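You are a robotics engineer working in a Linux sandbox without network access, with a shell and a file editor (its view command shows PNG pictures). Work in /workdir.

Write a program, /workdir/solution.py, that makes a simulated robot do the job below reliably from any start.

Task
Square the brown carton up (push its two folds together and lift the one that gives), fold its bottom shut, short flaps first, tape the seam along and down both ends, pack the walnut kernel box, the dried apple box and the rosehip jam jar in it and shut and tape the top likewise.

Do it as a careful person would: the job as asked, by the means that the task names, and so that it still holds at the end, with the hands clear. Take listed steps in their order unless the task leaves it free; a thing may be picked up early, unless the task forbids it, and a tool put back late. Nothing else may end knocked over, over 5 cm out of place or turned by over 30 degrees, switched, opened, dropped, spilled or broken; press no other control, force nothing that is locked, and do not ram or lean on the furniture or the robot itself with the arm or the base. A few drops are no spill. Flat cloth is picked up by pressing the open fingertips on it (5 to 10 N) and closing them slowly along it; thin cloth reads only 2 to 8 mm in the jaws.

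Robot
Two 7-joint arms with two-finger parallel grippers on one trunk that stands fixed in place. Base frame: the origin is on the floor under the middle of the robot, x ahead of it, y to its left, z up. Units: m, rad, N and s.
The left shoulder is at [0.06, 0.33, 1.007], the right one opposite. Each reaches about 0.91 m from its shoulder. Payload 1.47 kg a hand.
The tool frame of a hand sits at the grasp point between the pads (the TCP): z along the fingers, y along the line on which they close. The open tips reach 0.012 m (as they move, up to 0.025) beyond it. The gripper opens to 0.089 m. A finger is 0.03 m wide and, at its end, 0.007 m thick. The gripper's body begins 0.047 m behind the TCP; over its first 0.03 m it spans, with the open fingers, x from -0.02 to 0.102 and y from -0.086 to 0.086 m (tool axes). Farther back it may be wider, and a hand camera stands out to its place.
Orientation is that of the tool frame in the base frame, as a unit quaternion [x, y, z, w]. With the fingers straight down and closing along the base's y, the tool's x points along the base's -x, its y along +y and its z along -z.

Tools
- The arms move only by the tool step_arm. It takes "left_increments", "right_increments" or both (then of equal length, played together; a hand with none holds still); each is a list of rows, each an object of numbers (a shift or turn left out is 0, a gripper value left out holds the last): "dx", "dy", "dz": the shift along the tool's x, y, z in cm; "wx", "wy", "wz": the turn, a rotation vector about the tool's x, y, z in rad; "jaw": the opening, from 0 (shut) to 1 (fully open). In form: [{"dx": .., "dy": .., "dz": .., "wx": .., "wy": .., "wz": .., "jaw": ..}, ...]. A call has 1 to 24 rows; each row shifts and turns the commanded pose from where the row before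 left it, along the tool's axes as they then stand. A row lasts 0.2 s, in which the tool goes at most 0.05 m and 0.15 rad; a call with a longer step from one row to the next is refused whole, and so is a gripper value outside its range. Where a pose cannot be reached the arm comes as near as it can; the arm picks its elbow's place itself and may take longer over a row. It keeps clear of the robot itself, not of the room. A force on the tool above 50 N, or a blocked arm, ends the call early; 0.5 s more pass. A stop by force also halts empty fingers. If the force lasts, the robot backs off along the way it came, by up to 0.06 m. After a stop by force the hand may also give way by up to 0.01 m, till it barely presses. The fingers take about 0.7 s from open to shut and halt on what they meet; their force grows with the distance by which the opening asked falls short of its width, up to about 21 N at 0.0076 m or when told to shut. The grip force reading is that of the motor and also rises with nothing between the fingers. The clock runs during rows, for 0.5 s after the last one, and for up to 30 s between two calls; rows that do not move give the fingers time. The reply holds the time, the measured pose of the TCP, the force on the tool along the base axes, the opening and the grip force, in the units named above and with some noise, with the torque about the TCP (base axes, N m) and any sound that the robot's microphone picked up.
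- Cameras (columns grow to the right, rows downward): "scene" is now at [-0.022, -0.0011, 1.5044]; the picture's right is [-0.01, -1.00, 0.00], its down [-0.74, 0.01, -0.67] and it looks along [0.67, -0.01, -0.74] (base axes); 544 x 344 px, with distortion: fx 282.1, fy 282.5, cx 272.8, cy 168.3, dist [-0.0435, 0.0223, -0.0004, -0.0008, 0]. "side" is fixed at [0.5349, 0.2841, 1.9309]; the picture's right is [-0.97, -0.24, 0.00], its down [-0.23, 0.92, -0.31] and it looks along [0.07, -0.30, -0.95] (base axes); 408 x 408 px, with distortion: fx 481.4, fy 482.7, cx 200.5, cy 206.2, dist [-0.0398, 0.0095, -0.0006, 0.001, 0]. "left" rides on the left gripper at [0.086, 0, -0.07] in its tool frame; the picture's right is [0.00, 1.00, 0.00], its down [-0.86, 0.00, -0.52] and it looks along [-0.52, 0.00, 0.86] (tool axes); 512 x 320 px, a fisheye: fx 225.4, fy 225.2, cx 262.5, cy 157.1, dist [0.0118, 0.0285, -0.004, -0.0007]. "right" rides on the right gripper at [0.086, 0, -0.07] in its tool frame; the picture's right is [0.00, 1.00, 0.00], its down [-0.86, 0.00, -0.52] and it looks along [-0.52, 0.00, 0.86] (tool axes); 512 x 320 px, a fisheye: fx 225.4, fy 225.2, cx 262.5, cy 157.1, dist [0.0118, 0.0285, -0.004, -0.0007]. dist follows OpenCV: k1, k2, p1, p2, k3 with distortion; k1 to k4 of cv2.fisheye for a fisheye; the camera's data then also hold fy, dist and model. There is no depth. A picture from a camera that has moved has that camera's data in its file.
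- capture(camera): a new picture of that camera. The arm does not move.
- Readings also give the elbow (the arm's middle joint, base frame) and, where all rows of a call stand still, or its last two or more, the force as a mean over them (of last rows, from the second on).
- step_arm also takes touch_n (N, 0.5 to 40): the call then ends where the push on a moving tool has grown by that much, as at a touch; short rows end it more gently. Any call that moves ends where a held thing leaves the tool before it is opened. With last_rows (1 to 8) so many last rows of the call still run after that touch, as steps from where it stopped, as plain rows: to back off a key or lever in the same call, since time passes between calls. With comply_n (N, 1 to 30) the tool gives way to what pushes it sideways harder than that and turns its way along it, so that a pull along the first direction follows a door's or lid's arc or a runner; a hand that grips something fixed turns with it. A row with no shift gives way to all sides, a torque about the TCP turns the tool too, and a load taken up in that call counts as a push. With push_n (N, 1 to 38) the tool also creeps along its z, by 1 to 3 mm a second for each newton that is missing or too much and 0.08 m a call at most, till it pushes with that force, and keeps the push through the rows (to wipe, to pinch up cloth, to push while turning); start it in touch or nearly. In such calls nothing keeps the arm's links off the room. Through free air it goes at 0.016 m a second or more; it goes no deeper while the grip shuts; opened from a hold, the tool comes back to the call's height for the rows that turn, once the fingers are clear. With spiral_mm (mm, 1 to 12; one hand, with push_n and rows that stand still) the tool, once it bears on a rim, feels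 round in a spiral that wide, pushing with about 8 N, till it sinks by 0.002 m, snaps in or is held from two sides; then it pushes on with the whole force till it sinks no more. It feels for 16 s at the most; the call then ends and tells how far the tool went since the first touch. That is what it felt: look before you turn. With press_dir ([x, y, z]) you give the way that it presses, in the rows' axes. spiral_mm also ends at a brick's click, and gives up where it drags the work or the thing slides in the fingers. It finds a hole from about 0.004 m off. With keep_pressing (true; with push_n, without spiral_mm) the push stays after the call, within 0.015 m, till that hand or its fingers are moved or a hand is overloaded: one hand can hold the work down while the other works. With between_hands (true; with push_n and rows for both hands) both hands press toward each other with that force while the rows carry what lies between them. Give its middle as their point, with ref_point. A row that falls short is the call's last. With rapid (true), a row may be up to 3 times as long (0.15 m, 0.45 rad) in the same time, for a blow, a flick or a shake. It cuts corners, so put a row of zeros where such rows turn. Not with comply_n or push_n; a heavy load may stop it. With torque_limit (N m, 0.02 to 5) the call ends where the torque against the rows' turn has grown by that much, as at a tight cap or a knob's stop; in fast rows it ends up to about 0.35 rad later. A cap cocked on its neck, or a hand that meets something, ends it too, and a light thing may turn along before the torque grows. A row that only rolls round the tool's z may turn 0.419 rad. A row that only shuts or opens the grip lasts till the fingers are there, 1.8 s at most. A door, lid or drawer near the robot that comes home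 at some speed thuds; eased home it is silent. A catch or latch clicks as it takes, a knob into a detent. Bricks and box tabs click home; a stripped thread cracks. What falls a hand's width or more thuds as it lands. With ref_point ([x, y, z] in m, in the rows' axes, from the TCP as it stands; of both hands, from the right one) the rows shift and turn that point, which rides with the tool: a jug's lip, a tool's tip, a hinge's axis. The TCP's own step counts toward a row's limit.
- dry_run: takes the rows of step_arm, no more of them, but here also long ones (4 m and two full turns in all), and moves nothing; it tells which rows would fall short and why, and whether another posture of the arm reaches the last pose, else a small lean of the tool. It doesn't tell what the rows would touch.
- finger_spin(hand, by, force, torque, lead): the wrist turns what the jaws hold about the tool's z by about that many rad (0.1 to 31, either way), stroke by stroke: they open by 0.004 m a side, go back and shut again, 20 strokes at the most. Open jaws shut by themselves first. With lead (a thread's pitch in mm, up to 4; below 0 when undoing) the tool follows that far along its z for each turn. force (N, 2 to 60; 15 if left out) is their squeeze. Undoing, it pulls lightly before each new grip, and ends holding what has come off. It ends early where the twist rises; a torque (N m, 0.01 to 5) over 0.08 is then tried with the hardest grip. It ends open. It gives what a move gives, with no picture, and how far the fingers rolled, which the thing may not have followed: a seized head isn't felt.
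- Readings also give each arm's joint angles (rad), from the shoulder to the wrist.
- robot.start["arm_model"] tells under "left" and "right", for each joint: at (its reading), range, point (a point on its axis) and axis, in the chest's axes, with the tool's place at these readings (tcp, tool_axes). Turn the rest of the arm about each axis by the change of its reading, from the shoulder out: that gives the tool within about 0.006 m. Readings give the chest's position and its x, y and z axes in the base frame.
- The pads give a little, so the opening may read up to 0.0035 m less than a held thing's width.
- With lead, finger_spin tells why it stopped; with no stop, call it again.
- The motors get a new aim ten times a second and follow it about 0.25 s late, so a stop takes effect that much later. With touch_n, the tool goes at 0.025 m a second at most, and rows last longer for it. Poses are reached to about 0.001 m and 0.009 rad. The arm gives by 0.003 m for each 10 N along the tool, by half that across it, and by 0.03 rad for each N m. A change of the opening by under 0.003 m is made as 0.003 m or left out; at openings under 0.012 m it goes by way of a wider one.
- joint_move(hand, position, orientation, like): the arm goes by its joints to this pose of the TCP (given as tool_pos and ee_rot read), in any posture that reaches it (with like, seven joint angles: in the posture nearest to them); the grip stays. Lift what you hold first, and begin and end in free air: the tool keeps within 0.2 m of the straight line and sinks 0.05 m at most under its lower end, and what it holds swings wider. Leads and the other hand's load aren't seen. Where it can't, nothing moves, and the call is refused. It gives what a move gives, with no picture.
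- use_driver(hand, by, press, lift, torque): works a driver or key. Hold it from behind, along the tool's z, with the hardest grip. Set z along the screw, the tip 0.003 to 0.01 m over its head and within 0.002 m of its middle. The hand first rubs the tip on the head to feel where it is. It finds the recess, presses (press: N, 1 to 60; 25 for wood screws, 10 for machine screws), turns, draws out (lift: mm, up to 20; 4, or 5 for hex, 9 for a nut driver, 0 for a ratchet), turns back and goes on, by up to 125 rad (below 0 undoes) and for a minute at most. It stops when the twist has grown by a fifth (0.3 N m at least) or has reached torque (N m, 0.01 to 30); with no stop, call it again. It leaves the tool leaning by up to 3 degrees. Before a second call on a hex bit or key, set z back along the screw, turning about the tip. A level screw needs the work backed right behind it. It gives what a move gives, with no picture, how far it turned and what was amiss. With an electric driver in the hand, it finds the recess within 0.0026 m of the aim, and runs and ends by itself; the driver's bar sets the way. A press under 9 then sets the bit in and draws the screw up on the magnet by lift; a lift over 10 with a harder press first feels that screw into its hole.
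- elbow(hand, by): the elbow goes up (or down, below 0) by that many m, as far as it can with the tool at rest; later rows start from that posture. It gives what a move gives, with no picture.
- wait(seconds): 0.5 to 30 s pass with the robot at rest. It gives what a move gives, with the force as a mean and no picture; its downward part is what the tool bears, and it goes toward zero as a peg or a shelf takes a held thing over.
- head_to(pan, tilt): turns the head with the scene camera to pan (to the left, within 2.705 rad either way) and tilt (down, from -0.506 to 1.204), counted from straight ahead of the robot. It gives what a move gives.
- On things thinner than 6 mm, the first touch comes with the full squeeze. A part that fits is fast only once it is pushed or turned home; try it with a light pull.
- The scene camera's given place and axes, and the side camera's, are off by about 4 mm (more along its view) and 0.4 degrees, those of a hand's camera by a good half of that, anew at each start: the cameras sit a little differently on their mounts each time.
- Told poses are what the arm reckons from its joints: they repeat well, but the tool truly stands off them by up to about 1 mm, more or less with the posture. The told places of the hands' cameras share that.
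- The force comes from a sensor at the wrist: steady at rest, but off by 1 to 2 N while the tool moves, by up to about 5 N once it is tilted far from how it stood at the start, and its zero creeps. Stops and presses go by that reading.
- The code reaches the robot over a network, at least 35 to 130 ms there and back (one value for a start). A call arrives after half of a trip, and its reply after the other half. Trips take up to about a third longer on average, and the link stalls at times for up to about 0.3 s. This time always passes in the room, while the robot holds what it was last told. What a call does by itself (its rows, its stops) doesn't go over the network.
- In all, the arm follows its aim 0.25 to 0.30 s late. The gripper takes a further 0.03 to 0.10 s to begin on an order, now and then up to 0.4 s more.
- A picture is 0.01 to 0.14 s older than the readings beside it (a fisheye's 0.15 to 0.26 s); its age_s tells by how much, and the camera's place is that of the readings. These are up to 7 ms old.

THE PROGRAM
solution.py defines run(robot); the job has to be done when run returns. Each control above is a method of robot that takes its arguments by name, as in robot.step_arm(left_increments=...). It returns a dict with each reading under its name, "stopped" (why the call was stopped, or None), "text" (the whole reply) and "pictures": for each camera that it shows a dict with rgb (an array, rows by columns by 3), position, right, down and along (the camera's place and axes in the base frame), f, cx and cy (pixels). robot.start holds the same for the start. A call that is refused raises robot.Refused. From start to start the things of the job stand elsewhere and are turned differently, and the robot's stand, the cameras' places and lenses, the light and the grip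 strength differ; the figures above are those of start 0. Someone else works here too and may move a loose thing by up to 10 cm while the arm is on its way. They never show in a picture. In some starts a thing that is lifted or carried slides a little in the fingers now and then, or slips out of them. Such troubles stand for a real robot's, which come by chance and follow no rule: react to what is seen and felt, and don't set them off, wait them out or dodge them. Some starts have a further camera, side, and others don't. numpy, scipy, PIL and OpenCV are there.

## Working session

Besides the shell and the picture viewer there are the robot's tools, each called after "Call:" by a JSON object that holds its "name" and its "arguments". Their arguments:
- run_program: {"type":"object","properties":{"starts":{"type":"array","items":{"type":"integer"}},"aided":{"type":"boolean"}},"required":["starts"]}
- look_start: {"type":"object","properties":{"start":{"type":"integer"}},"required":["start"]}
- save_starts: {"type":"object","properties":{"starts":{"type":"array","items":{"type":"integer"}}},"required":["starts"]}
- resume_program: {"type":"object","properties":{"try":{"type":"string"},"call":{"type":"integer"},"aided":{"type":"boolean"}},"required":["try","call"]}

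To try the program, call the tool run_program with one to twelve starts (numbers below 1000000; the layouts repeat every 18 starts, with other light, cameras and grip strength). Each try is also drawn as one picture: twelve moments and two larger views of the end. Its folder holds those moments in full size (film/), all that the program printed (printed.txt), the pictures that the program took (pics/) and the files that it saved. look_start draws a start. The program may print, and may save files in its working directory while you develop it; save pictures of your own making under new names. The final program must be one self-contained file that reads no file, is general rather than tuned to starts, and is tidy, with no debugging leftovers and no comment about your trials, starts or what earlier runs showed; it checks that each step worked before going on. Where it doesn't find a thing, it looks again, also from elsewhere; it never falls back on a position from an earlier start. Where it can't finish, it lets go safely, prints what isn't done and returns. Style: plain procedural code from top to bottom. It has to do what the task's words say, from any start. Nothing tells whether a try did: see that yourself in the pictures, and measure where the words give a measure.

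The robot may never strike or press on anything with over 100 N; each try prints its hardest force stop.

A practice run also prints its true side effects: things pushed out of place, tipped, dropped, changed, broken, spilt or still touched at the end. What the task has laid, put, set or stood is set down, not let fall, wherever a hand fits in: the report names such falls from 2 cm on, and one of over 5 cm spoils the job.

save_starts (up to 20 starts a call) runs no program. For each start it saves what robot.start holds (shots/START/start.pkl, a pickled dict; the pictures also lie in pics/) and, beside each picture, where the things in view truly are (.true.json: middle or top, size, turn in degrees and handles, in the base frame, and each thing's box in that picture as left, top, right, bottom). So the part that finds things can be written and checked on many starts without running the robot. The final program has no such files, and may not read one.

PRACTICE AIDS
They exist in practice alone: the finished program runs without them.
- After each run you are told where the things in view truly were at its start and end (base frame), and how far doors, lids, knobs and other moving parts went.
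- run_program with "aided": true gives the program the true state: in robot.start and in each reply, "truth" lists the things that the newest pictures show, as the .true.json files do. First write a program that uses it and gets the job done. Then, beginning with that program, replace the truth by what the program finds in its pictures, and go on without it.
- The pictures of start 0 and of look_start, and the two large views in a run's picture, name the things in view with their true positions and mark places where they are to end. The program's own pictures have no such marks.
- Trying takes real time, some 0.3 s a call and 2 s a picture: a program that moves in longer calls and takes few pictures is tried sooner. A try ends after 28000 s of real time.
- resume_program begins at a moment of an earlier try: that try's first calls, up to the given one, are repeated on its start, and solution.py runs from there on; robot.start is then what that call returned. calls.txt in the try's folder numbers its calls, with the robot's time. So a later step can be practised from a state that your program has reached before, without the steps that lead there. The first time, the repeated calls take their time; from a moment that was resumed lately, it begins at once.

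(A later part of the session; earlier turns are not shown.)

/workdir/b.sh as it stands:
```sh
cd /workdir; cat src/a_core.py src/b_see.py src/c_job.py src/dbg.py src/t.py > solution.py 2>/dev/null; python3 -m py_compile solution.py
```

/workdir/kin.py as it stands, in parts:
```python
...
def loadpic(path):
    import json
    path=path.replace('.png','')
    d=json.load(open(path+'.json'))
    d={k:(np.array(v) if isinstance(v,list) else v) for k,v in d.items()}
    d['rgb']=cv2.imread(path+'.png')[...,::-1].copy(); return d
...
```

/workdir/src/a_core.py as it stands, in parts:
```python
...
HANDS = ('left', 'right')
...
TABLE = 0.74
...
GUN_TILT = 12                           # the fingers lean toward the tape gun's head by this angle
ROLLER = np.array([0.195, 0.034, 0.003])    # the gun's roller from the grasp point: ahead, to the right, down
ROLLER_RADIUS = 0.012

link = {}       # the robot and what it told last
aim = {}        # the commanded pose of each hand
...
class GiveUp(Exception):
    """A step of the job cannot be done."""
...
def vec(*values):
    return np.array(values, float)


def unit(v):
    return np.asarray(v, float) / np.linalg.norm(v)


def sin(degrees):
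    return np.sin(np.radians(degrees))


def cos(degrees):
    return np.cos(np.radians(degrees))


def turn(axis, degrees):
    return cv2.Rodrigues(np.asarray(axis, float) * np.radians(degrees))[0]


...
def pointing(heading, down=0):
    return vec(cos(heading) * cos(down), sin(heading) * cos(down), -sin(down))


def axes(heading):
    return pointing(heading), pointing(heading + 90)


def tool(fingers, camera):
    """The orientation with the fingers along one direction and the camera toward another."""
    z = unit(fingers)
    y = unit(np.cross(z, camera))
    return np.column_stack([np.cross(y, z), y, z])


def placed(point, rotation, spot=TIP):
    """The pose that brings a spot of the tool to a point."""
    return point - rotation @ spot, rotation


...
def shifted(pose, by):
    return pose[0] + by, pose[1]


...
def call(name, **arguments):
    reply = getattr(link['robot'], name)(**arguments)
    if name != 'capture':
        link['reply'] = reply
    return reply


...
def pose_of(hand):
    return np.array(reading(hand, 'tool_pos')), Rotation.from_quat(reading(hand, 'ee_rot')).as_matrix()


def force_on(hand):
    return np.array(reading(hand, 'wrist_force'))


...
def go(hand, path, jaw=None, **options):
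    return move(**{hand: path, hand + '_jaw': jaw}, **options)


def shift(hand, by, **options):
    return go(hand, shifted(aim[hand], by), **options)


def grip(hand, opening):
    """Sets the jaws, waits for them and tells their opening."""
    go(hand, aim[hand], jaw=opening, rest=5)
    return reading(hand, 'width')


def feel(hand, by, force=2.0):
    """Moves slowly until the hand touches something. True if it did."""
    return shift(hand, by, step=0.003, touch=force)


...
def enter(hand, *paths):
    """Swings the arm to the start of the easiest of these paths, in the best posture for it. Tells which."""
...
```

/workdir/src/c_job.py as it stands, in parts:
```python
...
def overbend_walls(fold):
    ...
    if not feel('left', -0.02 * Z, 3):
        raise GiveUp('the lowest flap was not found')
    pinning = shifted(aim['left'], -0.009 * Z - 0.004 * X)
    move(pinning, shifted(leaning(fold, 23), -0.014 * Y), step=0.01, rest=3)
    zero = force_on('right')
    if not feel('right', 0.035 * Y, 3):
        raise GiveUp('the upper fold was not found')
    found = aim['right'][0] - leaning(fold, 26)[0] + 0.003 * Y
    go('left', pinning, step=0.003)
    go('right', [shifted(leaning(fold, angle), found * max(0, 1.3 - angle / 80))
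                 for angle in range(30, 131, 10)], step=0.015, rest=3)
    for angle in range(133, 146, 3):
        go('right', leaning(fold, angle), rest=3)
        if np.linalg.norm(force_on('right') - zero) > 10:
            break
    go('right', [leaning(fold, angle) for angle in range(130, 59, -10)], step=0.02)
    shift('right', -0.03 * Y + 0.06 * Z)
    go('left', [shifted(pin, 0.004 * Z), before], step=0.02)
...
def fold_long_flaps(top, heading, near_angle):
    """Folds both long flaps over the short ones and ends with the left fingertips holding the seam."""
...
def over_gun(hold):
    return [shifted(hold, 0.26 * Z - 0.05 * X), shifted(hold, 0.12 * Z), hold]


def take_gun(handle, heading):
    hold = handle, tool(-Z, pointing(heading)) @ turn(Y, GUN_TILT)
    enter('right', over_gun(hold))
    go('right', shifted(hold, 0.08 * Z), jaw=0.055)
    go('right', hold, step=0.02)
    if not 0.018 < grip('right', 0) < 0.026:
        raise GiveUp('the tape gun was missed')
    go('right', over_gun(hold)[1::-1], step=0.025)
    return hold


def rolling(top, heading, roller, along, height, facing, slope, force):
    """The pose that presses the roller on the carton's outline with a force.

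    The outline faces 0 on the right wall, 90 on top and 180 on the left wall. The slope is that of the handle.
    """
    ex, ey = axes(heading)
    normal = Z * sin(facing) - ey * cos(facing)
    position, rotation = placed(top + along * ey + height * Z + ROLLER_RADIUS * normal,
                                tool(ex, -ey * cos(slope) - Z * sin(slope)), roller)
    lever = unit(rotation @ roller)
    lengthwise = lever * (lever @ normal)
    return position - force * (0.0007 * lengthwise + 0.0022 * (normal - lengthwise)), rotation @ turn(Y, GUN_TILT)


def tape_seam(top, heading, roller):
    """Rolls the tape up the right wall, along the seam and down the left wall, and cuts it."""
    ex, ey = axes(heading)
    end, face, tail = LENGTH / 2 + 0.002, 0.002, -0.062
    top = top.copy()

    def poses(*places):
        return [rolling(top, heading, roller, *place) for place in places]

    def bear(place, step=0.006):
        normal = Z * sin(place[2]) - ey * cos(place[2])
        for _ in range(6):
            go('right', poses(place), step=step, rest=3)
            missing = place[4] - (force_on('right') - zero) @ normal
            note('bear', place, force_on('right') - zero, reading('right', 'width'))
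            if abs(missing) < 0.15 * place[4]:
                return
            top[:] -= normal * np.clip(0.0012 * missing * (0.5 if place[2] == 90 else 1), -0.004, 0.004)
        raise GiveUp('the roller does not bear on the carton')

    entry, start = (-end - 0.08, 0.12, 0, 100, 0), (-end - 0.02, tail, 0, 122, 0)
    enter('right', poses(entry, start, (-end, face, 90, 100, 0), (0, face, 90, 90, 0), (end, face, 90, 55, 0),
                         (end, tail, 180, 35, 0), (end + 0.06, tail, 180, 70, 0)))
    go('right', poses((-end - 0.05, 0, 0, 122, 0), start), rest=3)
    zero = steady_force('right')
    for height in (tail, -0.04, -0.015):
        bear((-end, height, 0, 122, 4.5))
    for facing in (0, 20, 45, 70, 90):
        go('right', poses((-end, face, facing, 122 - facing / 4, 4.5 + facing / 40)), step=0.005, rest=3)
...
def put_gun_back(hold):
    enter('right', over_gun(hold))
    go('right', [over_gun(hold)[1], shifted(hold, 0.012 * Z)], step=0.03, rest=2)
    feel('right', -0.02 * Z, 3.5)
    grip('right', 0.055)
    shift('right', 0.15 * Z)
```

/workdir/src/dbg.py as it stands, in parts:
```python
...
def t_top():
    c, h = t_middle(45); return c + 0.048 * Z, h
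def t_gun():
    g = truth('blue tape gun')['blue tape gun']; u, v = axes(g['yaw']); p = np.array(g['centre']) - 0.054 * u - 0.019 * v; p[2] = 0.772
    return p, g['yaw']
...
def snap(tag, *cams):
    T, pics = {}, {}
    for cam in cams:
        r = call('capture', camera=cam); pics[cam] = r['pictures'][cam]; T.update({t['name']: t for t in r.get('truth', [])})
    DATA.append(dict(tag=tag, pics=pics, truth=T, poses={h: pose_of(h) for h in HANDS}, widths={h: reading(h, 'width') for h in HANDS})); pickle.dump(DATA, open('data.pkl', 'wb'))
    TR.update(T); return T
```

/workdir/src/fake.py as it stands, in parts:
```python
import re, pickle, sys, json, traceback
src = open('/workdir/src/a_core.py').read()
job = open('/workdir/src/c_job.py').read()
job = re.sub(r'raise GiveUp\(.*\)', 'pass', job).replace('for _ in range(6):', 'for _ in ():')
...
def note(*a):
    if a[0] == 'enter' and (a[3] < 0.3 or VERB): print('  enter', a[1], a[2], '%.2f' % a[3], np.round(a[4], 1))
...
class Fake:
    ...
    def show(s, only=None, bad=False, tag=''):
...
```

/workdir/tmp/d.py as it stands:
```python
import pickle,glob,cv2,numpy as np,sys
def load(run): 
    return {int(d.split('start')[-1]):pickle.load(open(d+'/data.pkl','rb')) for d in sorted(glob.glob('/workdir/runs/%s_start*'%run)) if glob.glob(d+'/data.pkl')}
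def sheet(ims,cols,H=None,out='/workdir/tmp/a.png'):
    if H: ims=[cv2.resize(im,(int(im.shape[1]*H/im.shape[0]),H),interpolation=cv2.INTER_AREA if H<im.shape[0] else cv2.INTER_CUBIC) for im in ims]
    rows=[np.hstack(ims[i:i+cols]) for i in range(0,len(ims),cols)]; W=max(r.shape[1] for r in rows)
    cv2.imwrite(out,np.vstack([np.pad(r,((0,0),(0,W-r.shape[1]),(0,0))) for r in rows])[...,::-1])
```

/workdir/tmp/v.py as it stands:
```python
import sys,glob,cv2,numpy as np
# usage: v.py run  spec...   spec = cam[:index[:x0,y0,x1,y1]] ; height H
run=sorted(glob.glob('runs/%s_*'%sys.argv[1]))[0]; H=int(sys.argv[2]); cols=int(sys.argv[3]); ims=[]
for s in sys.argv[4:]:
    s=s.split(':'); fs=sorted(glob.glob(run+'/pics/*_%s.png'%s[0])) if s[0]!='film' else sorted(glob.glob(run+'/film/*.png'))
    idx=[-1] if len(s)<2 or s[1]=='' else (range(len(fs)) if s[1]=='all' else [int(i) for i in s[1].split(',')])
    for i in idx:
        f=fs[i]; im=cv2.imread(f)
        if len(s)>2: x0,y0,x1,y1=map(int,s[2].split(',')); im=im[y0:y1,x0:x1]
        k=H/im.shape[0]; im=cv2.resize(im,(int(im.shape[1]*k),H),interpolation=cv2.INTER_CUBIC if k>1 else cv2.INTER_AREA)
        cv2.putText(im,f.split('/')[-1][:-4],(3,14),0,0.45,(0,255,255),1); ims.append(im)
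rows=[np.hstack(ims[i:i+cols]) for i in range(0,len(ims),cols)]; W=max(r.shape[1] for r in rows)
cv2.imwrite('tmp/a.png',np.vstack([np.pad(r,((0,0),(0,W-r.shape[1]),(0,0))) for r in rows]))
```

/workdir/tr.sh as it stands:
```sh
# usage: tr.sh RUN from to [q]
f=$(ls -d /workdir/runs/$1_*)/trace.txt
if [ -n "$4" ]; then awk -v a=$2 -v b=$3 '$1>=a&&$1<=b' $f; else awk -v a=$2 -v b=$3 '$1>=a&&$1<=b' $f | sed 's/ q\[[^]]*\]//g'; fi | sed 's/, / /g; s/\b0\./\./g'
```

View /workdir/tmp/a.png

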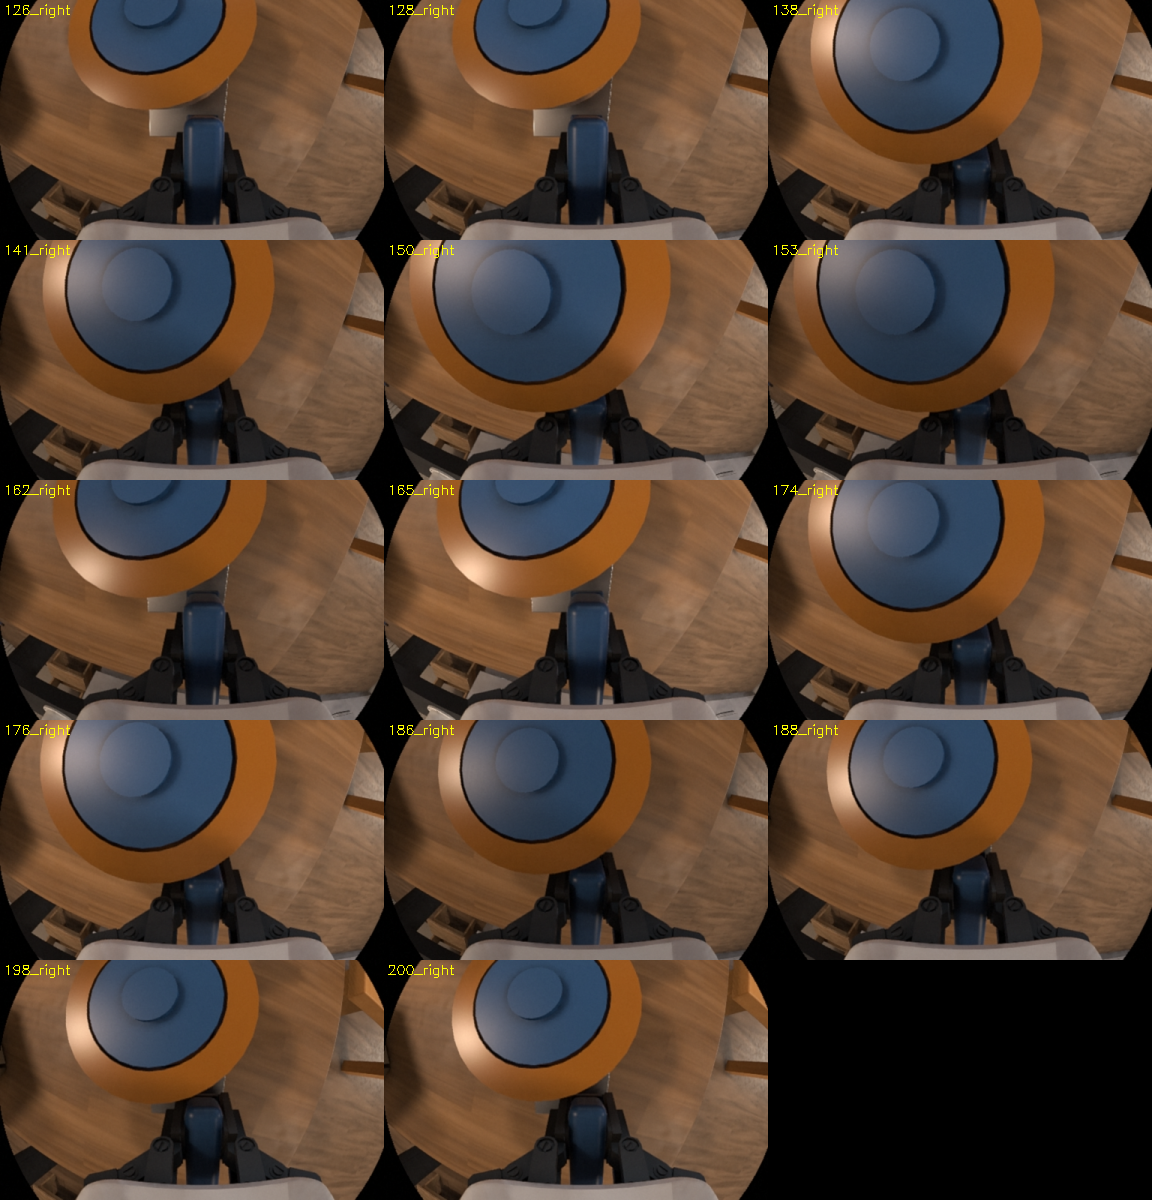

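```bash
cd /workdir; cat > src/b_see.py <<'E'


# ---------------------------------------------------------------- seeing

def prepared(picture):
    """Adds the logarithms of the colours, in which an edge is as strong in shade as in light."""
    rgb = picture['rgb'].astype(np.float32)
    return dict(picture, log=np.log(rgb + 0.1 * np.median(rgb) + 1))


def look(camera):
    if camera in HANDS:
        go(camera, aim[camera], rest=1)
    return prepared(call('capture', camera=camera)['pictures'][camera])


def project(picture, points):
    """The pixels at which points show."""
    x, y, z = [(points - picture['position']) @ picture[axis] for axis in ('right', 'down', 'along')]
    k = picture['dist']
    if picture['model'] == 'fisheye':
        across = np.hypot(x, y) + 1e-9
        angle = np.arctan2(across, z)
        scale = angle * np.polyval([k[3], k[2], k[1], k[0], 1], angle ** 2) / across
    else:
        z = np.maximum(z, 1e-3)
        scale = np.polyval([k[1], k[0], 1], (x * x + y * y) / (z * z)) / z
    return np.stack([picture['cx'] + picture['f'] * x * scale, picture['cy'] + picture['fy'] * y * scale], -1)


def sample(image, pixels):
    """The image's values at any array of pixels; not a number outside it."""
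    flat = pixels.reshape(-1, 2).astype(np.float32)
    table = np.pad(flat, ((0, -len(flat) % 1024), (0, 0))).reshape(-1, 1024, 2)
    values = cv2.remap(image, table, None, cv2.INTER_LINEAR, borderValue=(np.nan,) * 4)
    return values.reshape(-1, *image.shape[2:])[:len(flat)].reshape(pixels.shape[:-1] + image.shape[2:])


def across_lines(picture, lines, gap):
    """The mean colours to the left of, on and to the right of short lines, given by their ends."""
    ends = project(picture, lines)
    way = ends[..., 1, :] - ends[..., 0, :]
    normal = way[..., ::-1] * (1, -1) / (np.linalg.norm(way, axis=-1, keepdims=True) + 1e-6)
    points = ends[..., :1, :] + np.linspace(0.1, 0.9, 5)[:, None] * way[..., None, :]
    image = cv2.GaussianBlur(picture['log'], (0, 0), 0.4 * gap)
    return [sample(image, points + side * gap * normal[..., None, :]).mean(-2) for side in (1, 0, -1)]


def darkness(picture, lines, gap):
    """How clearly each line shows as a dark one, from 0 to 1."""
    left, middle, right = [colour.mean(-1) for colour in across_lines(picture, lines, gap)]
    return np.nan_to_num(np.tanh(np.maximum(np.minimum(left, right) - middle, 0) / 0.4))


def search(score, start, spans, steps, rounds=4):
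    """The values near start with the best score, from ever finer grids, and that score.

    The score is asked for many rows of values at once, and for the coarseness of the grid.
    """
    best, spans, steps = np.array(start, float), np.array(spans, float), np.array(steps, float)
    for level in range(rounds):
        ranges = [np.arange(-round(span / step), round(span / step) + 1) * step for span, step in zip(spans, steps)]
        rows = best + np.stack(np.meshgrid(*ranges), -1).reshape(-1, len(best))
        scores = np.concatenate([score(rows[i:i + 500], 0.5 ** level) for i in range(0, len(rows), 500)])
        best, spans, steps = rows[scores.argmax()], np.minimum(spans, 1.5 * steps), steps / 2
    return best, scores.max()


def gun_in_hand():
    """By the dark ring round its hub: the tilt of the fingers against the gun, and how far the gun has slid ahead."""
    picture = look('right')
    position, rotation = pose_of('right')
    around = np.linspace(0, 360, 49)
    ring = HUB + HUB_RADIUS * np.stack([cos(around), sin(around), 0 * around], -1)
    lines = np.stack([ring[:-1], ring[1:]], 1)

    def score(rows, coarse):
        frames = Rotation.from_rotvec(np.outer(-rows[:, 0], Y), degrees=True).as_matrix()
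        local = lines + rows[:, 1, None, None, None] * X + rows[:, 2, None, None, None] * Y
        points = position + np.einsum('ij,kjl,knel->knei', rotation, frames, local)
        return darkness(picture, points, 2.5 + 4 * coarse).sum(-1)

    (tilt, slide, aside), clarity = search(score, (20, 0, 0), (36, 0.02, 0.006), (2, 0.002, 0.002))
    note('in hand', tilt, slide, aside, clarity)
    if clarity < 6:
        raise GiveUp('the tape gun is not in the hand')
    return tilt, slide
E
python3 - <<'E'
import re
s=open('/workdir/src/a_core.py').read()
s=s.replace("""ROLLER = np.array([0.195, 0.034, 0.003])    # the gun's roller from the grasp point: ahead, to the right, down
ROLLER_RADIUS = 0.012
""","""ROLLER = np.array([0.186, 0.034, 0.003])    # the gun's roller from the grasp point: ahead, to the right, down
HUB = np.array([0.083, -0.027, -0.023])     # the top of the roll's hub, likewise
ROLLER_RADIUS, HUB_RADIUS = 0.012, 0.037
""")
open('/workdir/src/a_core.py','w').write(s)
E
cat > tmp/g1.py <<'E'
import sys,glob,json; sys.path.insert(0,'.'); sys.path.insert(0,'tmp')
import numpy as np, cv2
from kin import loadpic
from d import sheet
G={}
exec(open('src/a_core.py').read()+open('src/b_see.py').read(),G)
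G['note']=lambda *a: print(*[np.round(x,4) if not isinstance(x,str) else x for x in a])
ims=[]
import time
for f in sorted(glob.glob('runs/049_start8/pics/*_right.png'))[::2]+['runs/048_start8/pics/124_right.png']:
    p=G['prepared'](loadpic(f))
    # tool pose from camera
    Rc=np.column_stack([p['right'],p['down'],p['along']]); Ct=np.column_stack([[0,1,0],G['unit']([-.857,0,-.515]),G['unit']([-.515,0,.857])])
    R=Rc@Ct.T; pos=p['position']-R@G['CAMERA']
    G['look']=lambda c:p; G['pose_of']=lambda h:(pos,R)
    t0=time.time()
    try: th,du=G['gun_in_hand']()
    except Exception as e: print(e); th,du=0,0
    print('  tool tilt',np.degrees(np.arcsin(R[2,0])).round(1), round(time.time()-t0,1))
    a=np.linspace(0,360,49); ring=G['HUB']+.037*np.stack([G['cos'](a),G['sin'](a),0*a],-1)+du*G['X']
    uv=G['project'](p,pos+ring@(R@G['turn'](G['Y'],-th)).T); im=p['rgb'].copy()
    for u in uv: cv2.circle(im,(int(u[0]),int(u[1])),2,(0,255,0),-1)
    ims.append(im)
sheet(ims,4,160)
E
python3 tmp/g1.py
```

```text
in hand 26.5 0.015 0.0035 24.0652
  tool tilt 11.7 0.4
in hand 13.75 -0.0058 0.004 28.5397
  tool tilt 11.8 0.4
in hand 6.25 -0.0055 0.004 25.6142
  tool tilt 3.8 0.4
in hand 18.25 0.0152 0.0035 22.6105
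  tool tilt 3.9 0.4
in hand 12.5 -0.0042 0.0038 29.1407
  tool tilt 11.8 0.4
in hand 20.0 -0.005 0.0042 25.7713
  tool tilt 11.8 0.4
in hand 26.5 -0.0023 0.004 31.1794
  tool tilt 24.7 0.4
in hand 34.75 0.0208 0.0038 21.5986
  tool tilt 11.3 0.4
```

View /workdir/tmp/a.png

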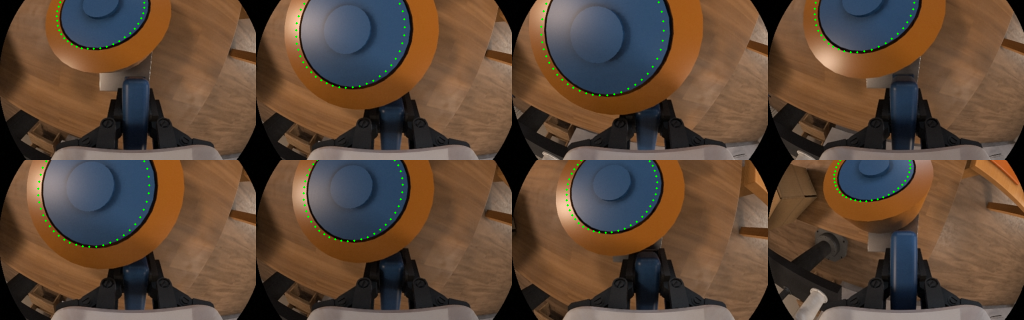

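```bash
cd /workdir; python3 - <<'E'
s=open('/workdir/src/a_core.py').read()
s=s.replace("HUB = np.array([0.083, -0.027, -0.023]) ","HUB = np.array([0.087, -0.025, -0.023]) ")
open('/workdir/src/a_core.py','w').write(s)
s=open('/workdir/src/c_job.py').read()
a=s.index('def take_gun'); b=s.index('def tape_seam')
s=s[:a]+'''def take_gun(handle, heading):
    """Lifts the tape gun by its handle. Tells the pose of the grasp and how the gun shows when it sits right."""
    hold = handle, tool(-Z, pointing(heading)) @ turn(Y, GUN_TILT)
    enter('right', over_gun(hold))
    go('right', shifted(hold, 0.08 * Z), jaw=0.045)
    go('right', hold, step=0.02)
    if not 0.018 < grip('right', 0) < 0.026:
        raise GiveUp('the tape gun was missed')
    seated = gun_in_hand()
    go('right', over_gun(hold)[1::-1], step=0.025)
    return hold, seated


def seat_gun(spot, seated):
    """Lets the gun hang. If it has sagged in the fingers, rests its roller on the table and turns the hand back.

    Tells where its roller is and how the fingers lean.
    """
    def hanging(heading, height, tilt):
        position, rotation = placed(spot + (height + ROLLER_RADIUS) * Z, tool(pointing(heading, 18), -Z), ROLLER)
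        return position, rotation @ turn(Y, tilt)

    headings = 30, 45, 60
    heading = headings[enter('right', *[[hanging(heading, 0.17, GUN_TILT), hanging(heading, 0, 46), hanging(heading, 0, 5)]
                                        for heading in headings])]
    for _ in range(4):
        tilt, slide = gun_in_hand() - seated + (GUN_TILT, 0)
        if 4 < tilt < 21:
            return ROLLER + slide * X, tilt
        go('right', [hanging(heading, 0.06, tilt), hanging(heading, 0.015 + slide, tilt)], step=0.025, rest=2)
        if not feel('right', -0.035 * Z):
            raise GiveUp('the tape gun did not meet the table')
        position, rotation = shifted(aim['right'], -0.002 * Z)
        go('right', [(position, rotation), (position, rotation @ turn(Y, GUN_TILT - 4 - tilt))], swing=0.05, rest=3)
        note('seat', force_on('right'))
        go('right', [shifted(aim['right'], 0.03 * Z), hanging(heading, 0.17, GUN_TILT)], step=0.025)
    raise GiveUp('the tape gun does not sit right in the hand')


def rolling(top, heading, roller, tilt, along, height, facing, slope, force):
    """The pose that presses the roller on the carton's outline with a force.

    The outline faces 0 on the right wall, 90 on top and 180 on the left wall. The slope is that of the handle.
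    """
    ex, ey = axes(heading)
    normal = Z * sin(facing) - ey * cos(facing)
    position, rotation = placed(top + along * ey + height * Z + ROLLER_RADIUS * normal,
                                tool(ex, -ey * cos(slope) - Z * sin(slope)), roller)
    lever = unit(rotation @ roller)
    lengthwise = lever * (lever @ normal)
    return position - force * (0.0007 * lengthwise + 0.0022 * (normal - lengthwise)), rotation @ turn(Y, tilt)


'''+s[b:]
s=s.replace("def tape_seam(top, heading, roller):","def tape_seam(top, heading, roller, tilt):").replace("rolling(top, heading, roller, *place)","rolling(top, heading, roller, tilt, *place)")
s=s.replace("entry, start = (-end - 0.08, 0.12, 0, 100, 0)","entry, start = (-end - 0.08, 0.04, 0, 108, 0)")
s=s.replace("""    go('right', [over_gun(hold)[1], shifted(hold, 0.012 * Z)], step=0.03, rest=2)
    feel('right', -0.02 * Z, 3.5)
    grip('right', 0.055)""","""    go('right', [over_gun(hold)[1], shifted(hold, 0.008 * Z)], step=0.02, rest=2)
    feel('right', -0.009 * Z, 6)
    grip('right', 0.045)""")
open('/workdir/src/c_job.py','w').write(s)
s=open('/workdir/src/b_see.py').read()
s=s.replace("    return tilt, slide\n","    return vec(tilt, slide)\n")
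open('/workdir/src/b_see.py','w').write(s)
s=open('/workdir/src/dbg.py').read()
s=s.replace("0.054 * u","0.045 * u")
open('/workdir/src/dbg.py','w').write(s)
E
cat > src/t.py <<'E'
@guarded
def run(robot):
    top, h = t_top()
    fold_long_flaps(top, h, 0)
    top, h = t_top()
    hold, seated = take_gun(vec(0.686, -0.665, 0.772) + 0.009 * pointing(18), 18)
    roller, tilt = seat_gun(vec(0.66, -0.52, TABLE), seated)
    tape_seam(top, h, roller, tilt)
    gun_in_hand()
    put_gun_back(hold)
    snap('taped', 'scene')
E
sh b.sh
```

```text
(no output)
```

Call:
{"name": "resume_program", "arguments": {"try": "048_start8", "call": 70, "aided": true}}

```text
start 8: the program ran to its end; ended at 279 s after 89 calls; force stops 0; side effects: parcel back bottom is still touched; parcel gun is still touched; picture: runs/051_start8/film.png
truly, at the start (base frame, m): brown carton middle [0.632, -0.267, 0.742], turned -62.0 degrees; walnut kernel box middle [0.71, 0.066, 0.769], turned 35.0 degrees; brown carton inside top [0.594, -0.286, 0.813], turned -62.0 degrees; dried apple box middle [0.765, -0.012, 0.767], turned 40.0 degrees; rosehip jam jar middle [0.658, 0.142, 0.781], turned 45.0 degrees; brown carton left bottom flap middle [0.547, -0.277, 0.748], turned to 0.0 degrees (shut 90.0, open 0.0); brown carton front bottom flap middle [0.557, -0.306, 0.742], turned to 0.0 degrees (shut 90.0, open 0.0); brown carton back bottom flap middle [0.622, -0.43, 0.751], turned to 0.0 degrees (shut 90.0, open 0.0); brown carton left wall middle [0.618, -0.24, 0.748], turned to 2.0 degrees (shut 90.0, open 0.0); brown carton back wall middle [0.697, -0.391, 0.751], turned to 178.0 degrees (shut 90.0, open 0.0); brown carton left top flap middle [0.688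, -0.203, 0.748], turned to 0.0 degrees (shut 90.0, open 0.0); brown carton front top flap middle [0.706, -0.228, 0.742], turned to 0.0 degrees (shut 90.0, open 0.0); brown carton back top flap middle [0.771, -0.352, 0.751], turned to 0.0 degrees (shut 90.0, open 0.0); blue tape gun middle [0.731, -0.63, 0.769], turned 18.0 degrees
truly, at the end (base frame, m): brown carton middle [0.482, -0.124, 0.859], turned -74.0 degrees; walnut kernel box middle [0.71, 0.066, 0.769], turned 35.0 degrees; brown carton inside top [0.551, -0.104, 0.901], turned -74.0 degrees; dried apple box middle [0.765, -0.012, 0.767], turned 40.0 degrees; rosehip jam jar middle [0.658, 0.142, 0.781], turned 45.0 degrees; brown carton back bottom flap middle [0.587, -0.1, 0.907], turned to 90.0 degrees (shut 90.0, open 0.0); brown carton right bottom flap middle [0.572, -0.17, 0.903], turned to 89.7 degrees (shut 90.0, open 0.0); blue tape gun middle [0.496, -0.091, 1.015], turned -43.0 degrees; brown carton back wall middle [0.622, -0.09, 0.859], turned to 92.8 degrees (shut 90.0, open 0.0); brown carton right wall middle [0.581, -0.205, 0.859], turned to 87.2 degrees (shut 90.0, open 0.0); brown carton front bottom flap middle [0.507, -0.117, 0.932], turned to 45.7 degrees (shut 90.0, open 0.0); brown carton left bottom flap middle [0.532, -0.044, 0.903], turned to 89.7 degrees (shut 90.0, open 0.0); brown carton back top flap middle [0.619, -0.09, 0.775], turned to 3.4 degrees (shut 90.0, open 0.0); brown carton right top flap middle [0.58, -0.205, 0.779], turned to -0.0 degrees (shut 90.0, open 0.0); brown carton left wall middle [0.523, -0.009, 0.859], turned to 87.2 degrees (shut 90.0, open 0.0); brown carton front top flap middle [0.484, -0.123, 0.775], turned to 3.5 degrees (shut 90.0,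 open 0.0)
truly, parts that move: brown carton left bottom flap turns from 90 (shut) to 0 (open) degrees: 0 at the start, 0 to 90 on the way, 89.7 at the end; brown carton front bottom flap turns from 90 (shut) to 0 (open) degrees: 0 at the start, -1.5 to 90.3 on the way, 45.7 at the end; brown carton back bottom flap turns from 90 (shut) to 0 (open) degrees: 0 at the start, -1.4 to 90.3 on the way, 90 at the end; brown carton left wall turns from 90 (shut) to 0 (open) degrees: 2 at the start, 2 to 90.4 on the way, 87.2 at the end; brown carton back wall turns from 90 (shut) to 0 (open) degrees: 178 at the start, 89.6 to 178 on the way, 92.8 at the end; brown carton left top flap turns from 90 (shut) to 0 (open) degrees: 0 at the start, 0 to 0 on the way, 0 at the end; brown carton front top flap turns from 90 (shut) to 0 (open) degrees: 0 at the start, -0.5 to 5.5 on the way, 3.5 at the end; brown carton back top flap turns from 90 (shut) to 0 (open) degrees: 0 at the start, 0 to 6.3 on the way, 3.4 at the end
0 tilt 90 bb=90 bt=3 fb=90 lb=90 rb=90
#26 in hand 13.2 -0.0048 0.0020 27.5
#34 in hand 30.2 0.0033 0.0023 27.4
#37 seat [0.400 0.0000 3.5]
#40 in hand 25.2 0.0005 0.0025 27.4
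#43 seat [0.300 -0.100 2.3]
#46 in hand 17.0 -0.0037 0.0025 28.0
#50 bear [-0.102 -0.0620 0 122 4.5] [4.0 -3.7 0.400] 0.0220
#51 bear [-0.102 -0.0620 0 122 4.5] [3.4 -2.9 0.0000] 0.0220
#52 !! tape_seam:742/bear:728 step_arm heard: rip F [-3.0 3.0 3.0] [4.0 -3.0 -5.0]
#52 bear [-0.102 -0.0400 0 122 4.5] [3.2 -3.0 -0.300] 0.0220
#53 !! tape_seam:742/bear:728 step_arm heard: rip F [-3.0 3.0 2.0] [4.0 -3.0 -5.0]
#53 bear [-0.102 -0.0150 0 122 4.5] [3.1 -3.0 -0.400] 0.0220
#54 corner 0 [1.9 -2.1 2.2] 0.0220
#55 corner 20 [2.1 -1.8 1.7] 0.0220
#56 corner 45 [2.0 -1.9 -0.200] 0.0220
#57 corner 70 [2.2 -2.3 -0.1000] 0.0220
#58 corner 90 [2.5 -2.3 0.0000] 0.0220
#59 bear [-0.0800 0.0020 90 95 9] [5.3 -4.1 3.9] 0.0224
#60 bear [-0.0800 0.0020 90 95 9] [5.0 -4.7 7.4] 0.0224
#61 bear [-0.0800 0.0020 90 95 9] [5.1 -4.8 8.7] 0.0224
#62 bear [-0.0450 0.0020 90 90 9] [6.4 -4.9 8.1] 0.0280
#63 bear [-0.0050 0.0020 90 90 9] [6.2 -5.5 6.8] 0.0328
#64 bear [-0.0050 0.0020 90 90 9] [5.9 -5.4 8.2] 0.0328
#69 bear [0.0400 0.0020 90 80 8] [4.3 -5.9 0.600] 0.0260
#70 bear [0.0400 0.0020 90 80 8] [3.5 -5.5 5.9] 0.0260
#71 bear [0.0400 0.0020 90 80 8] [3.0 -6.1 5.4] 0.0264
#72 bear [0.0400 0.0020 90 80 8] [2.9 -6.7 3.1] 0.0264
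#73 bear [0.0400 0.0020 90 80 8] [2.1 -6.5 5.9] 0.0264
#74 bear [0.0400 0.0020 90 80 8] [1.7 -6.3 8.6] 0.0264
#75 bear [0.0850 0.0020 90 60 8] [4.2 -6.6 -0.600] 0.0296
#76 bear [0.0850 0.0020 90 60 8] [3.1 -4.8 3.0] 0.0296
#77 bear [0.0850 0.0020 90 60 8] [2.0 -4.2 6.9] 0.0296
#78 corner 90 [1.8 0.300 6.6] 0.0292
#79 corner 110 [1.4 -0.300 5.6] 0.0284
#80 corner 135 [4.2 -2.0 8.1] 0.0280
#81 corner 160 [5.2 -2.7 14.2] 0.0280
#82 corner 180 [5.0 -2.9 16.2] 0.0300
#83 !! tape_seam:761/bear:728 step_arm F [-11.0 3.0 20.0] [8.0 2.0 14.0]
#83 bear [0.102 -0.0120 180 35 4.5] [6.9 2.3 18.9] 0.0332
#84 !! tape_seam:761/bear:728 step_arm F [-11.0 2.0 20.0] [7.0 4.0 11.0]
#84 bear [0.102 -0.0120 180 35 4.5] [6.1 3.5 15.3] 0.0332
#85 bear [0.102 -0.0120 180 35 4.5] [5.4 -0.100 9.7] 0.0308
#86 bear [0.102 -0.0120 180 35 4.5] [3.5 1.5 8.9] 0.0304
#87 bear [0.102 -0.0120 180 35 4.5] [1.6 2.5 10.1] 0.0304
#88 bear [0.102 -0.0120 180 35 4.5] [1.000 1.4 10.1] 0.0304
#88 GIVEUP the roller does not bear on the carton
#89 end th 87.2 [0.482 -0.124 0.859] yaw -74.0 tilt 90 bb=90 bt=3 fb=46 ft=4 lb=90 rb=90
```

```bash
cd /workdir; sh tr.sh 051 46 88 | cut -c1-170; python3 tmp/v.py 051 260 3 film:7,8,9,10,11 scene
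```

```text
47 t202 tape_seam:737 | [.555 -.148 .935] F[-1.3 .9 1.7] w0.0224 | [.818 -.406 1.114] F[.7 .2 -4.7] w0.0220
48 t204 tape_seam:739 | [.555 -.148 .935] F[-2.0 1.2 1.6] w0.0224 | [.801 -.391 .986] F[.5 -.1 -4.5] w0.0220
49 t205 tape_seam:740 | [.555 -.148 .935] F[-2.2 1.2 1.7] w0.0224 | [.801 -.391 .986] F[.6 .1 -4.4] w0.0220
50 t207 tape_seam:742/bear:728 | [.555 -.147 .935] F[-3.6 3.3 2.6] w0.0224 | [.784 -.378 .99] F[4.6 -3.6 -4.0] w0.0220
51 t209 tape_seam:742/bear:728 | [.555 -.147 .935] F[-3.5 3.2 2.3] w0.0220 | [.784 -.378 .989] F[4.0 -2.8 -4.4] w0.0220
52 t211 tape_seam:742/bear:728 | [.554 -.147 .935] F[-3.4 3.1 2.6] w0.0220 | [.784 -.378 1.011] F[3.8 -2.9 -4.7] w0.0220
53 t213 tape_seam:742/bear:728 | [.554 -.147 .935] F[-3.4 3.1 2.3] w0.0220 | [.784 -.378 1.036] F[3.7 -2.9 -4.8] w0.0220
54 t215 tape_seam:744 | [.555 -.147 .935] F[-3.2 3.2 2.2] w0.0220 | [.783 -.376 1.055] F[2.5 -2.0 -2.2] w0.0220
55 t217 tape_seam:744 | [.555 -.147 .935] F[-2.9 3.0 2.4] w0.0220 | [.774 -.366 1.066] F[2.7 -1.7 -2.7] w0.0220
56 t219 tape_seam:744 | [.555 -.147 .935] F[-3.0 2.8 2.1] w0.0220 | [.761 -.354 1.079] F[2.6 -1.8 -4.6] w0.0220
57 t221 tape_seam:744 | [.555 -.147 .935] F[-2.5 2.8 2.1] w0.0220 | [.748 -.34 1.088] F[2.8 -2.2 -4.5] w0.0220
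58 t223 tape_seam:744 | [.555 -.147 .935] F[-2.9 2.8 2.0] w0.0220 | [.736 -.33 1.094] F[3.1 -2.2 -4.4] w0.0220
59 t226 tape_seam:747/bear:728 | [.554 -.147 .935] F[-3.8 3.8 2.7] w0.0220 | [.712 -.307 1.101] F[5.9 -4.0 -.5] w0.0224
60 t227 tape_seam:747/bear:728 | [.554 -.147 .935] F[-3.4 3.8 2.3] w0.0220 | [.712 -.308 1.1] F[5.6 -4.6 3.0] w0.0224
61 t228 tape_seam:747/bear:728 | [.554 -.147 .935] F[-3.3 3.5 2.3] w0.0220 | [.712 -.308 1.1] F[5.7 -4.7 4.3] w0.0224
62 t231 tape_seam:747/bear:728 | [.554 -.147 .935] F[-3.5 3.0 2.4] w0.0220 | [.675 -.272 1.104] F[7.0 -4.8 3.7] w0.0280
63 t233 tape_seam:747/bear:728 | [.554 -.147 .935] F[-3.5 3.9 2.7] w0.0220 | [.646 -.244 1.104] F[6.8 -5.4 2.4] w0.0328
64 t235 tape_seam:747/bear:728 | [.554 -.147 .935] F[-3.7 3.8 2.7] w0.0220 | [.646 -.244 1.103] F[6.5 -5.3 3.8] w0.0328
65 t237 tape_seam:749 | [.637 -.135 .937] F[-4.6 2.7 3.6] w0.0000 | [.643 -.24 1.096] F[.9 -.5 -4.1] w0.0220
66 t238 tape_seam:751 | [.638 -.135 .937] F[-4.5 1.6 3.5] w0.0000 | [.643 -.24 1.096] F[.8 -.6 -4.3] w0.0220
67 t241 tape_seam:752 | [.638 -.136 .931] F[-4.9 1.8 21.0] w0.0000 | [.643 -.24 1.097] F[1.0 -.7 -4.2] w0.0220
68 t242 tape_seam:753 | [.638 -.136 .931] F[-3.1 .6 19.2] w0.0000 | [.643 -.24 1.097] F[.8 -.6 -4.2] w0.0220
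69 t246 tape_seam:756/bear:728 | [.637 -.136 .931] F[-5.1 1.3 19.6] w0.0000 | [.588 -.19 1.102] F[4.9 -5.8 -3.8] w0.0260
70 t247 tape_seam:756/bear:728 | [.637 -.136 .931] F[-4.5 1.0 19.1] w0.0000 | [.589 -.188 1.101] F[4.1 -5.4 1.5] w0.0260
71 t248 tape_seam:756/bear:728 | [.637 -.136 .931] F[-4.8 1.2 19.1] w0.0000 | [.588 -.188 1.099] F[3.6 -6.0 1.0] w0.0264
72 t250 tape_seam:756/bear:728 | [.637 -.136 .931] F[-4.7 1.3 19.2] w0.0000 | [.588 -.189 1.096] F[3.5 -6.6 -1.3] w0.0264
73 t251 tape_seam:756/bear:728 | [.637 -.136 .931] F[-4.2 1.0 19.2] w0.0000 | [.588 -.189 1.095] F[2.7 -6.4 1.5] w0.0264
74 t252 tape_seam:756/bear:728 | [.637 -.136 .931] F[-4.1 1.1 19.2] w0.0000 | [.588 -.189 1.095] F[2.3 -6.2 4.2] w0.0264
75 t257 tape_seam:756/bear:728 | [.637 -.135 .932] F[-6.6 4.0 19.7] w0.0000 | [.505 -.109 1.077] F[4.8 -6.5 -5.0] w0.0296
76 t258 tape_seam:756/bear:728 | [.637 -.135 .932] F[-6.4 3.8 19.3] w0.0000 | [.505 -.107 1.075] F[3.7 -4.7 -1.4] w0.0296
77 t260 tape_seam:756/bear:728 | [.637 -.135 .932] F[-5.9 3.4 19.5] w0.0000 | [.505 -.106 1.074] F[2.6 -4.1 2.5] w0.0296
78 t262 tape_seam:758 | [.637 -.136 .932] F[-5.6 2.6 19.2] w0.0000 | [.48 -.082 1.068] F[2.4 .4 2.2] w0.0292
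79 t264 tape_seam:758 | [.637 -.135 .932] F[-5.4 2.4 19.7] w0.0000 | [.471 -.073 1.061] F[2.0 -.2 1.2] w0.0284
80 t266 tape_seam:758 | [.637 -.135 .932] F[-7.2 3.4 19.8] w0.0000 | [.461 -.063 1.052] F[4.8 -1.9 3.7] w0.0280
81 t268 tape_seam:758 | [.636 -.135 .932] F[-8.1 3.5 19.5] w0.0000 | [.451 -.052 1.043] F[5.8 -2.6 9.8] w0.0280
82 t270 tape_seam:758 | [.636 -.136 .932] F[-8.4 3.4 20.0] w0.0000 | [.443 -.044 1.032] F[5.6 -2.8 11.8] w0.0300
83 t272 tape_seam:761/bear:728 | [.634 -.137 .932] F[-11.2 3.2 20.3] w0.0000 | [.442 -.04 1.021] F[7.5 2.4 14.5] w0.0332
84 t273 tape_seam:761/bear:728 | [.634 -.137 .932] F[-10.9 2.4 20.2] w0.0000 | [.444 -.042 1.02] F[6.7 3.6 10.9] w0.0332
85 t275 tape_seam:761/bear:728 | [.634 -.137 .93] F[-9.4 2.6 15.7] w0.0000 | [.448 -.048 1.016] F[6.0 .0 5.3] w0.0308
86 t276 tape_seam:761/bear:728 | [.635 -.137 .93] F[-7.9 1.7 15.5] w0.0000 | [.449 -.05 1.016] F[4.1 1.6 4.5] w0.0304
87 t278 tape_seam:761/bear:728 | [.636 -.136 .93] F[-6.2 .8 15.4] w0.0000 | [.451 -.053 1.016] F[2.2 2.6 5.7] w0.0304
88 t279 tape_seam:761/bear:728 | [.637 -.136 .93] F[-5.5 .5 15.0] w0.0000 | [.454 -.056 1.016] F[1.6 1.5 5.7] w0.0304
```

View /workdir/tmp/a.png

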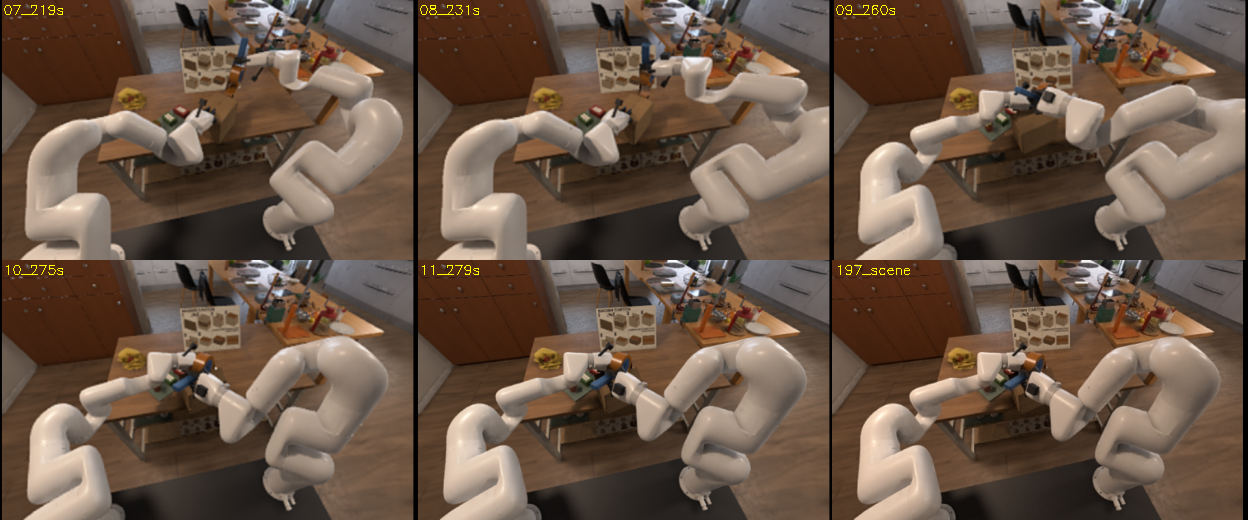

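```bash
cd /workdir; python3 - <<'E'
s=open('/workdir/src/a_core.py').read()
s=s.replace('''    """Moves slowly until the hand touches something. True if it did."""
    return shift(hand, by, step=0.003, touch=force)
''','''    """Moves slowly until the hand touches something. True if it did. The other hand keeps its push."""
    other = HANDS[hand == 'left']
    pushing_toward = aim[other]
    touched = shift(hand, by, step=0.003, touch=force)
    if np.linalg.norm(pushing_toward[0] - aim[other][0]) > 0.002:
        go(other, pushing_toward, step=0.005)
    return touched
''')
open('/workdir/src/a_core.py','w').write(s)
s=open('/workdir/src/c_job.py').read()
s=s.replace("""        position, rotation = placed(spot + (height + ROLLER_RADIUS) * Z, tool(pointing(heading, 18), -Z), ROLLER)
""","""        gun = tool(pointing(heading, np.interp(height, [0.03, 0.1], [28, 10])), -Z)
        position, rotation = placed(spot + (height + ROLLER_RADIUS) * Z, gun, ROLLER)
""").replace("[hanging(heading, 0.06, tilt), hanging(heading, 0.015 + slide, tilt)]","[hanging(heading, 0.1, tilt), hanging(heading, 0.025 + slide, tilt)]").replace("feel('right', -0.035 * Z):\n            raise GiveUp('the tape gun did","feel('right', -0.04 * Z):\n            raise GiveUp('the tape gun did")
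s=s.replace("go('right', [shifted(aim['right'], 0.03 * Z), hanging(heading, 0.17, GUN_TILT)], step=0.025)","go('right', [hanging(heading, height, GUN_TILT) for height in (0.03, 0.1, 0.17)], step=0.025)")
s=s.replace("    go('left', pinning, step=0.003)\n","")
open('/workdir/src/c_job.py','w').write(s)
E
sh b.sh
```

```text
(no output)
```

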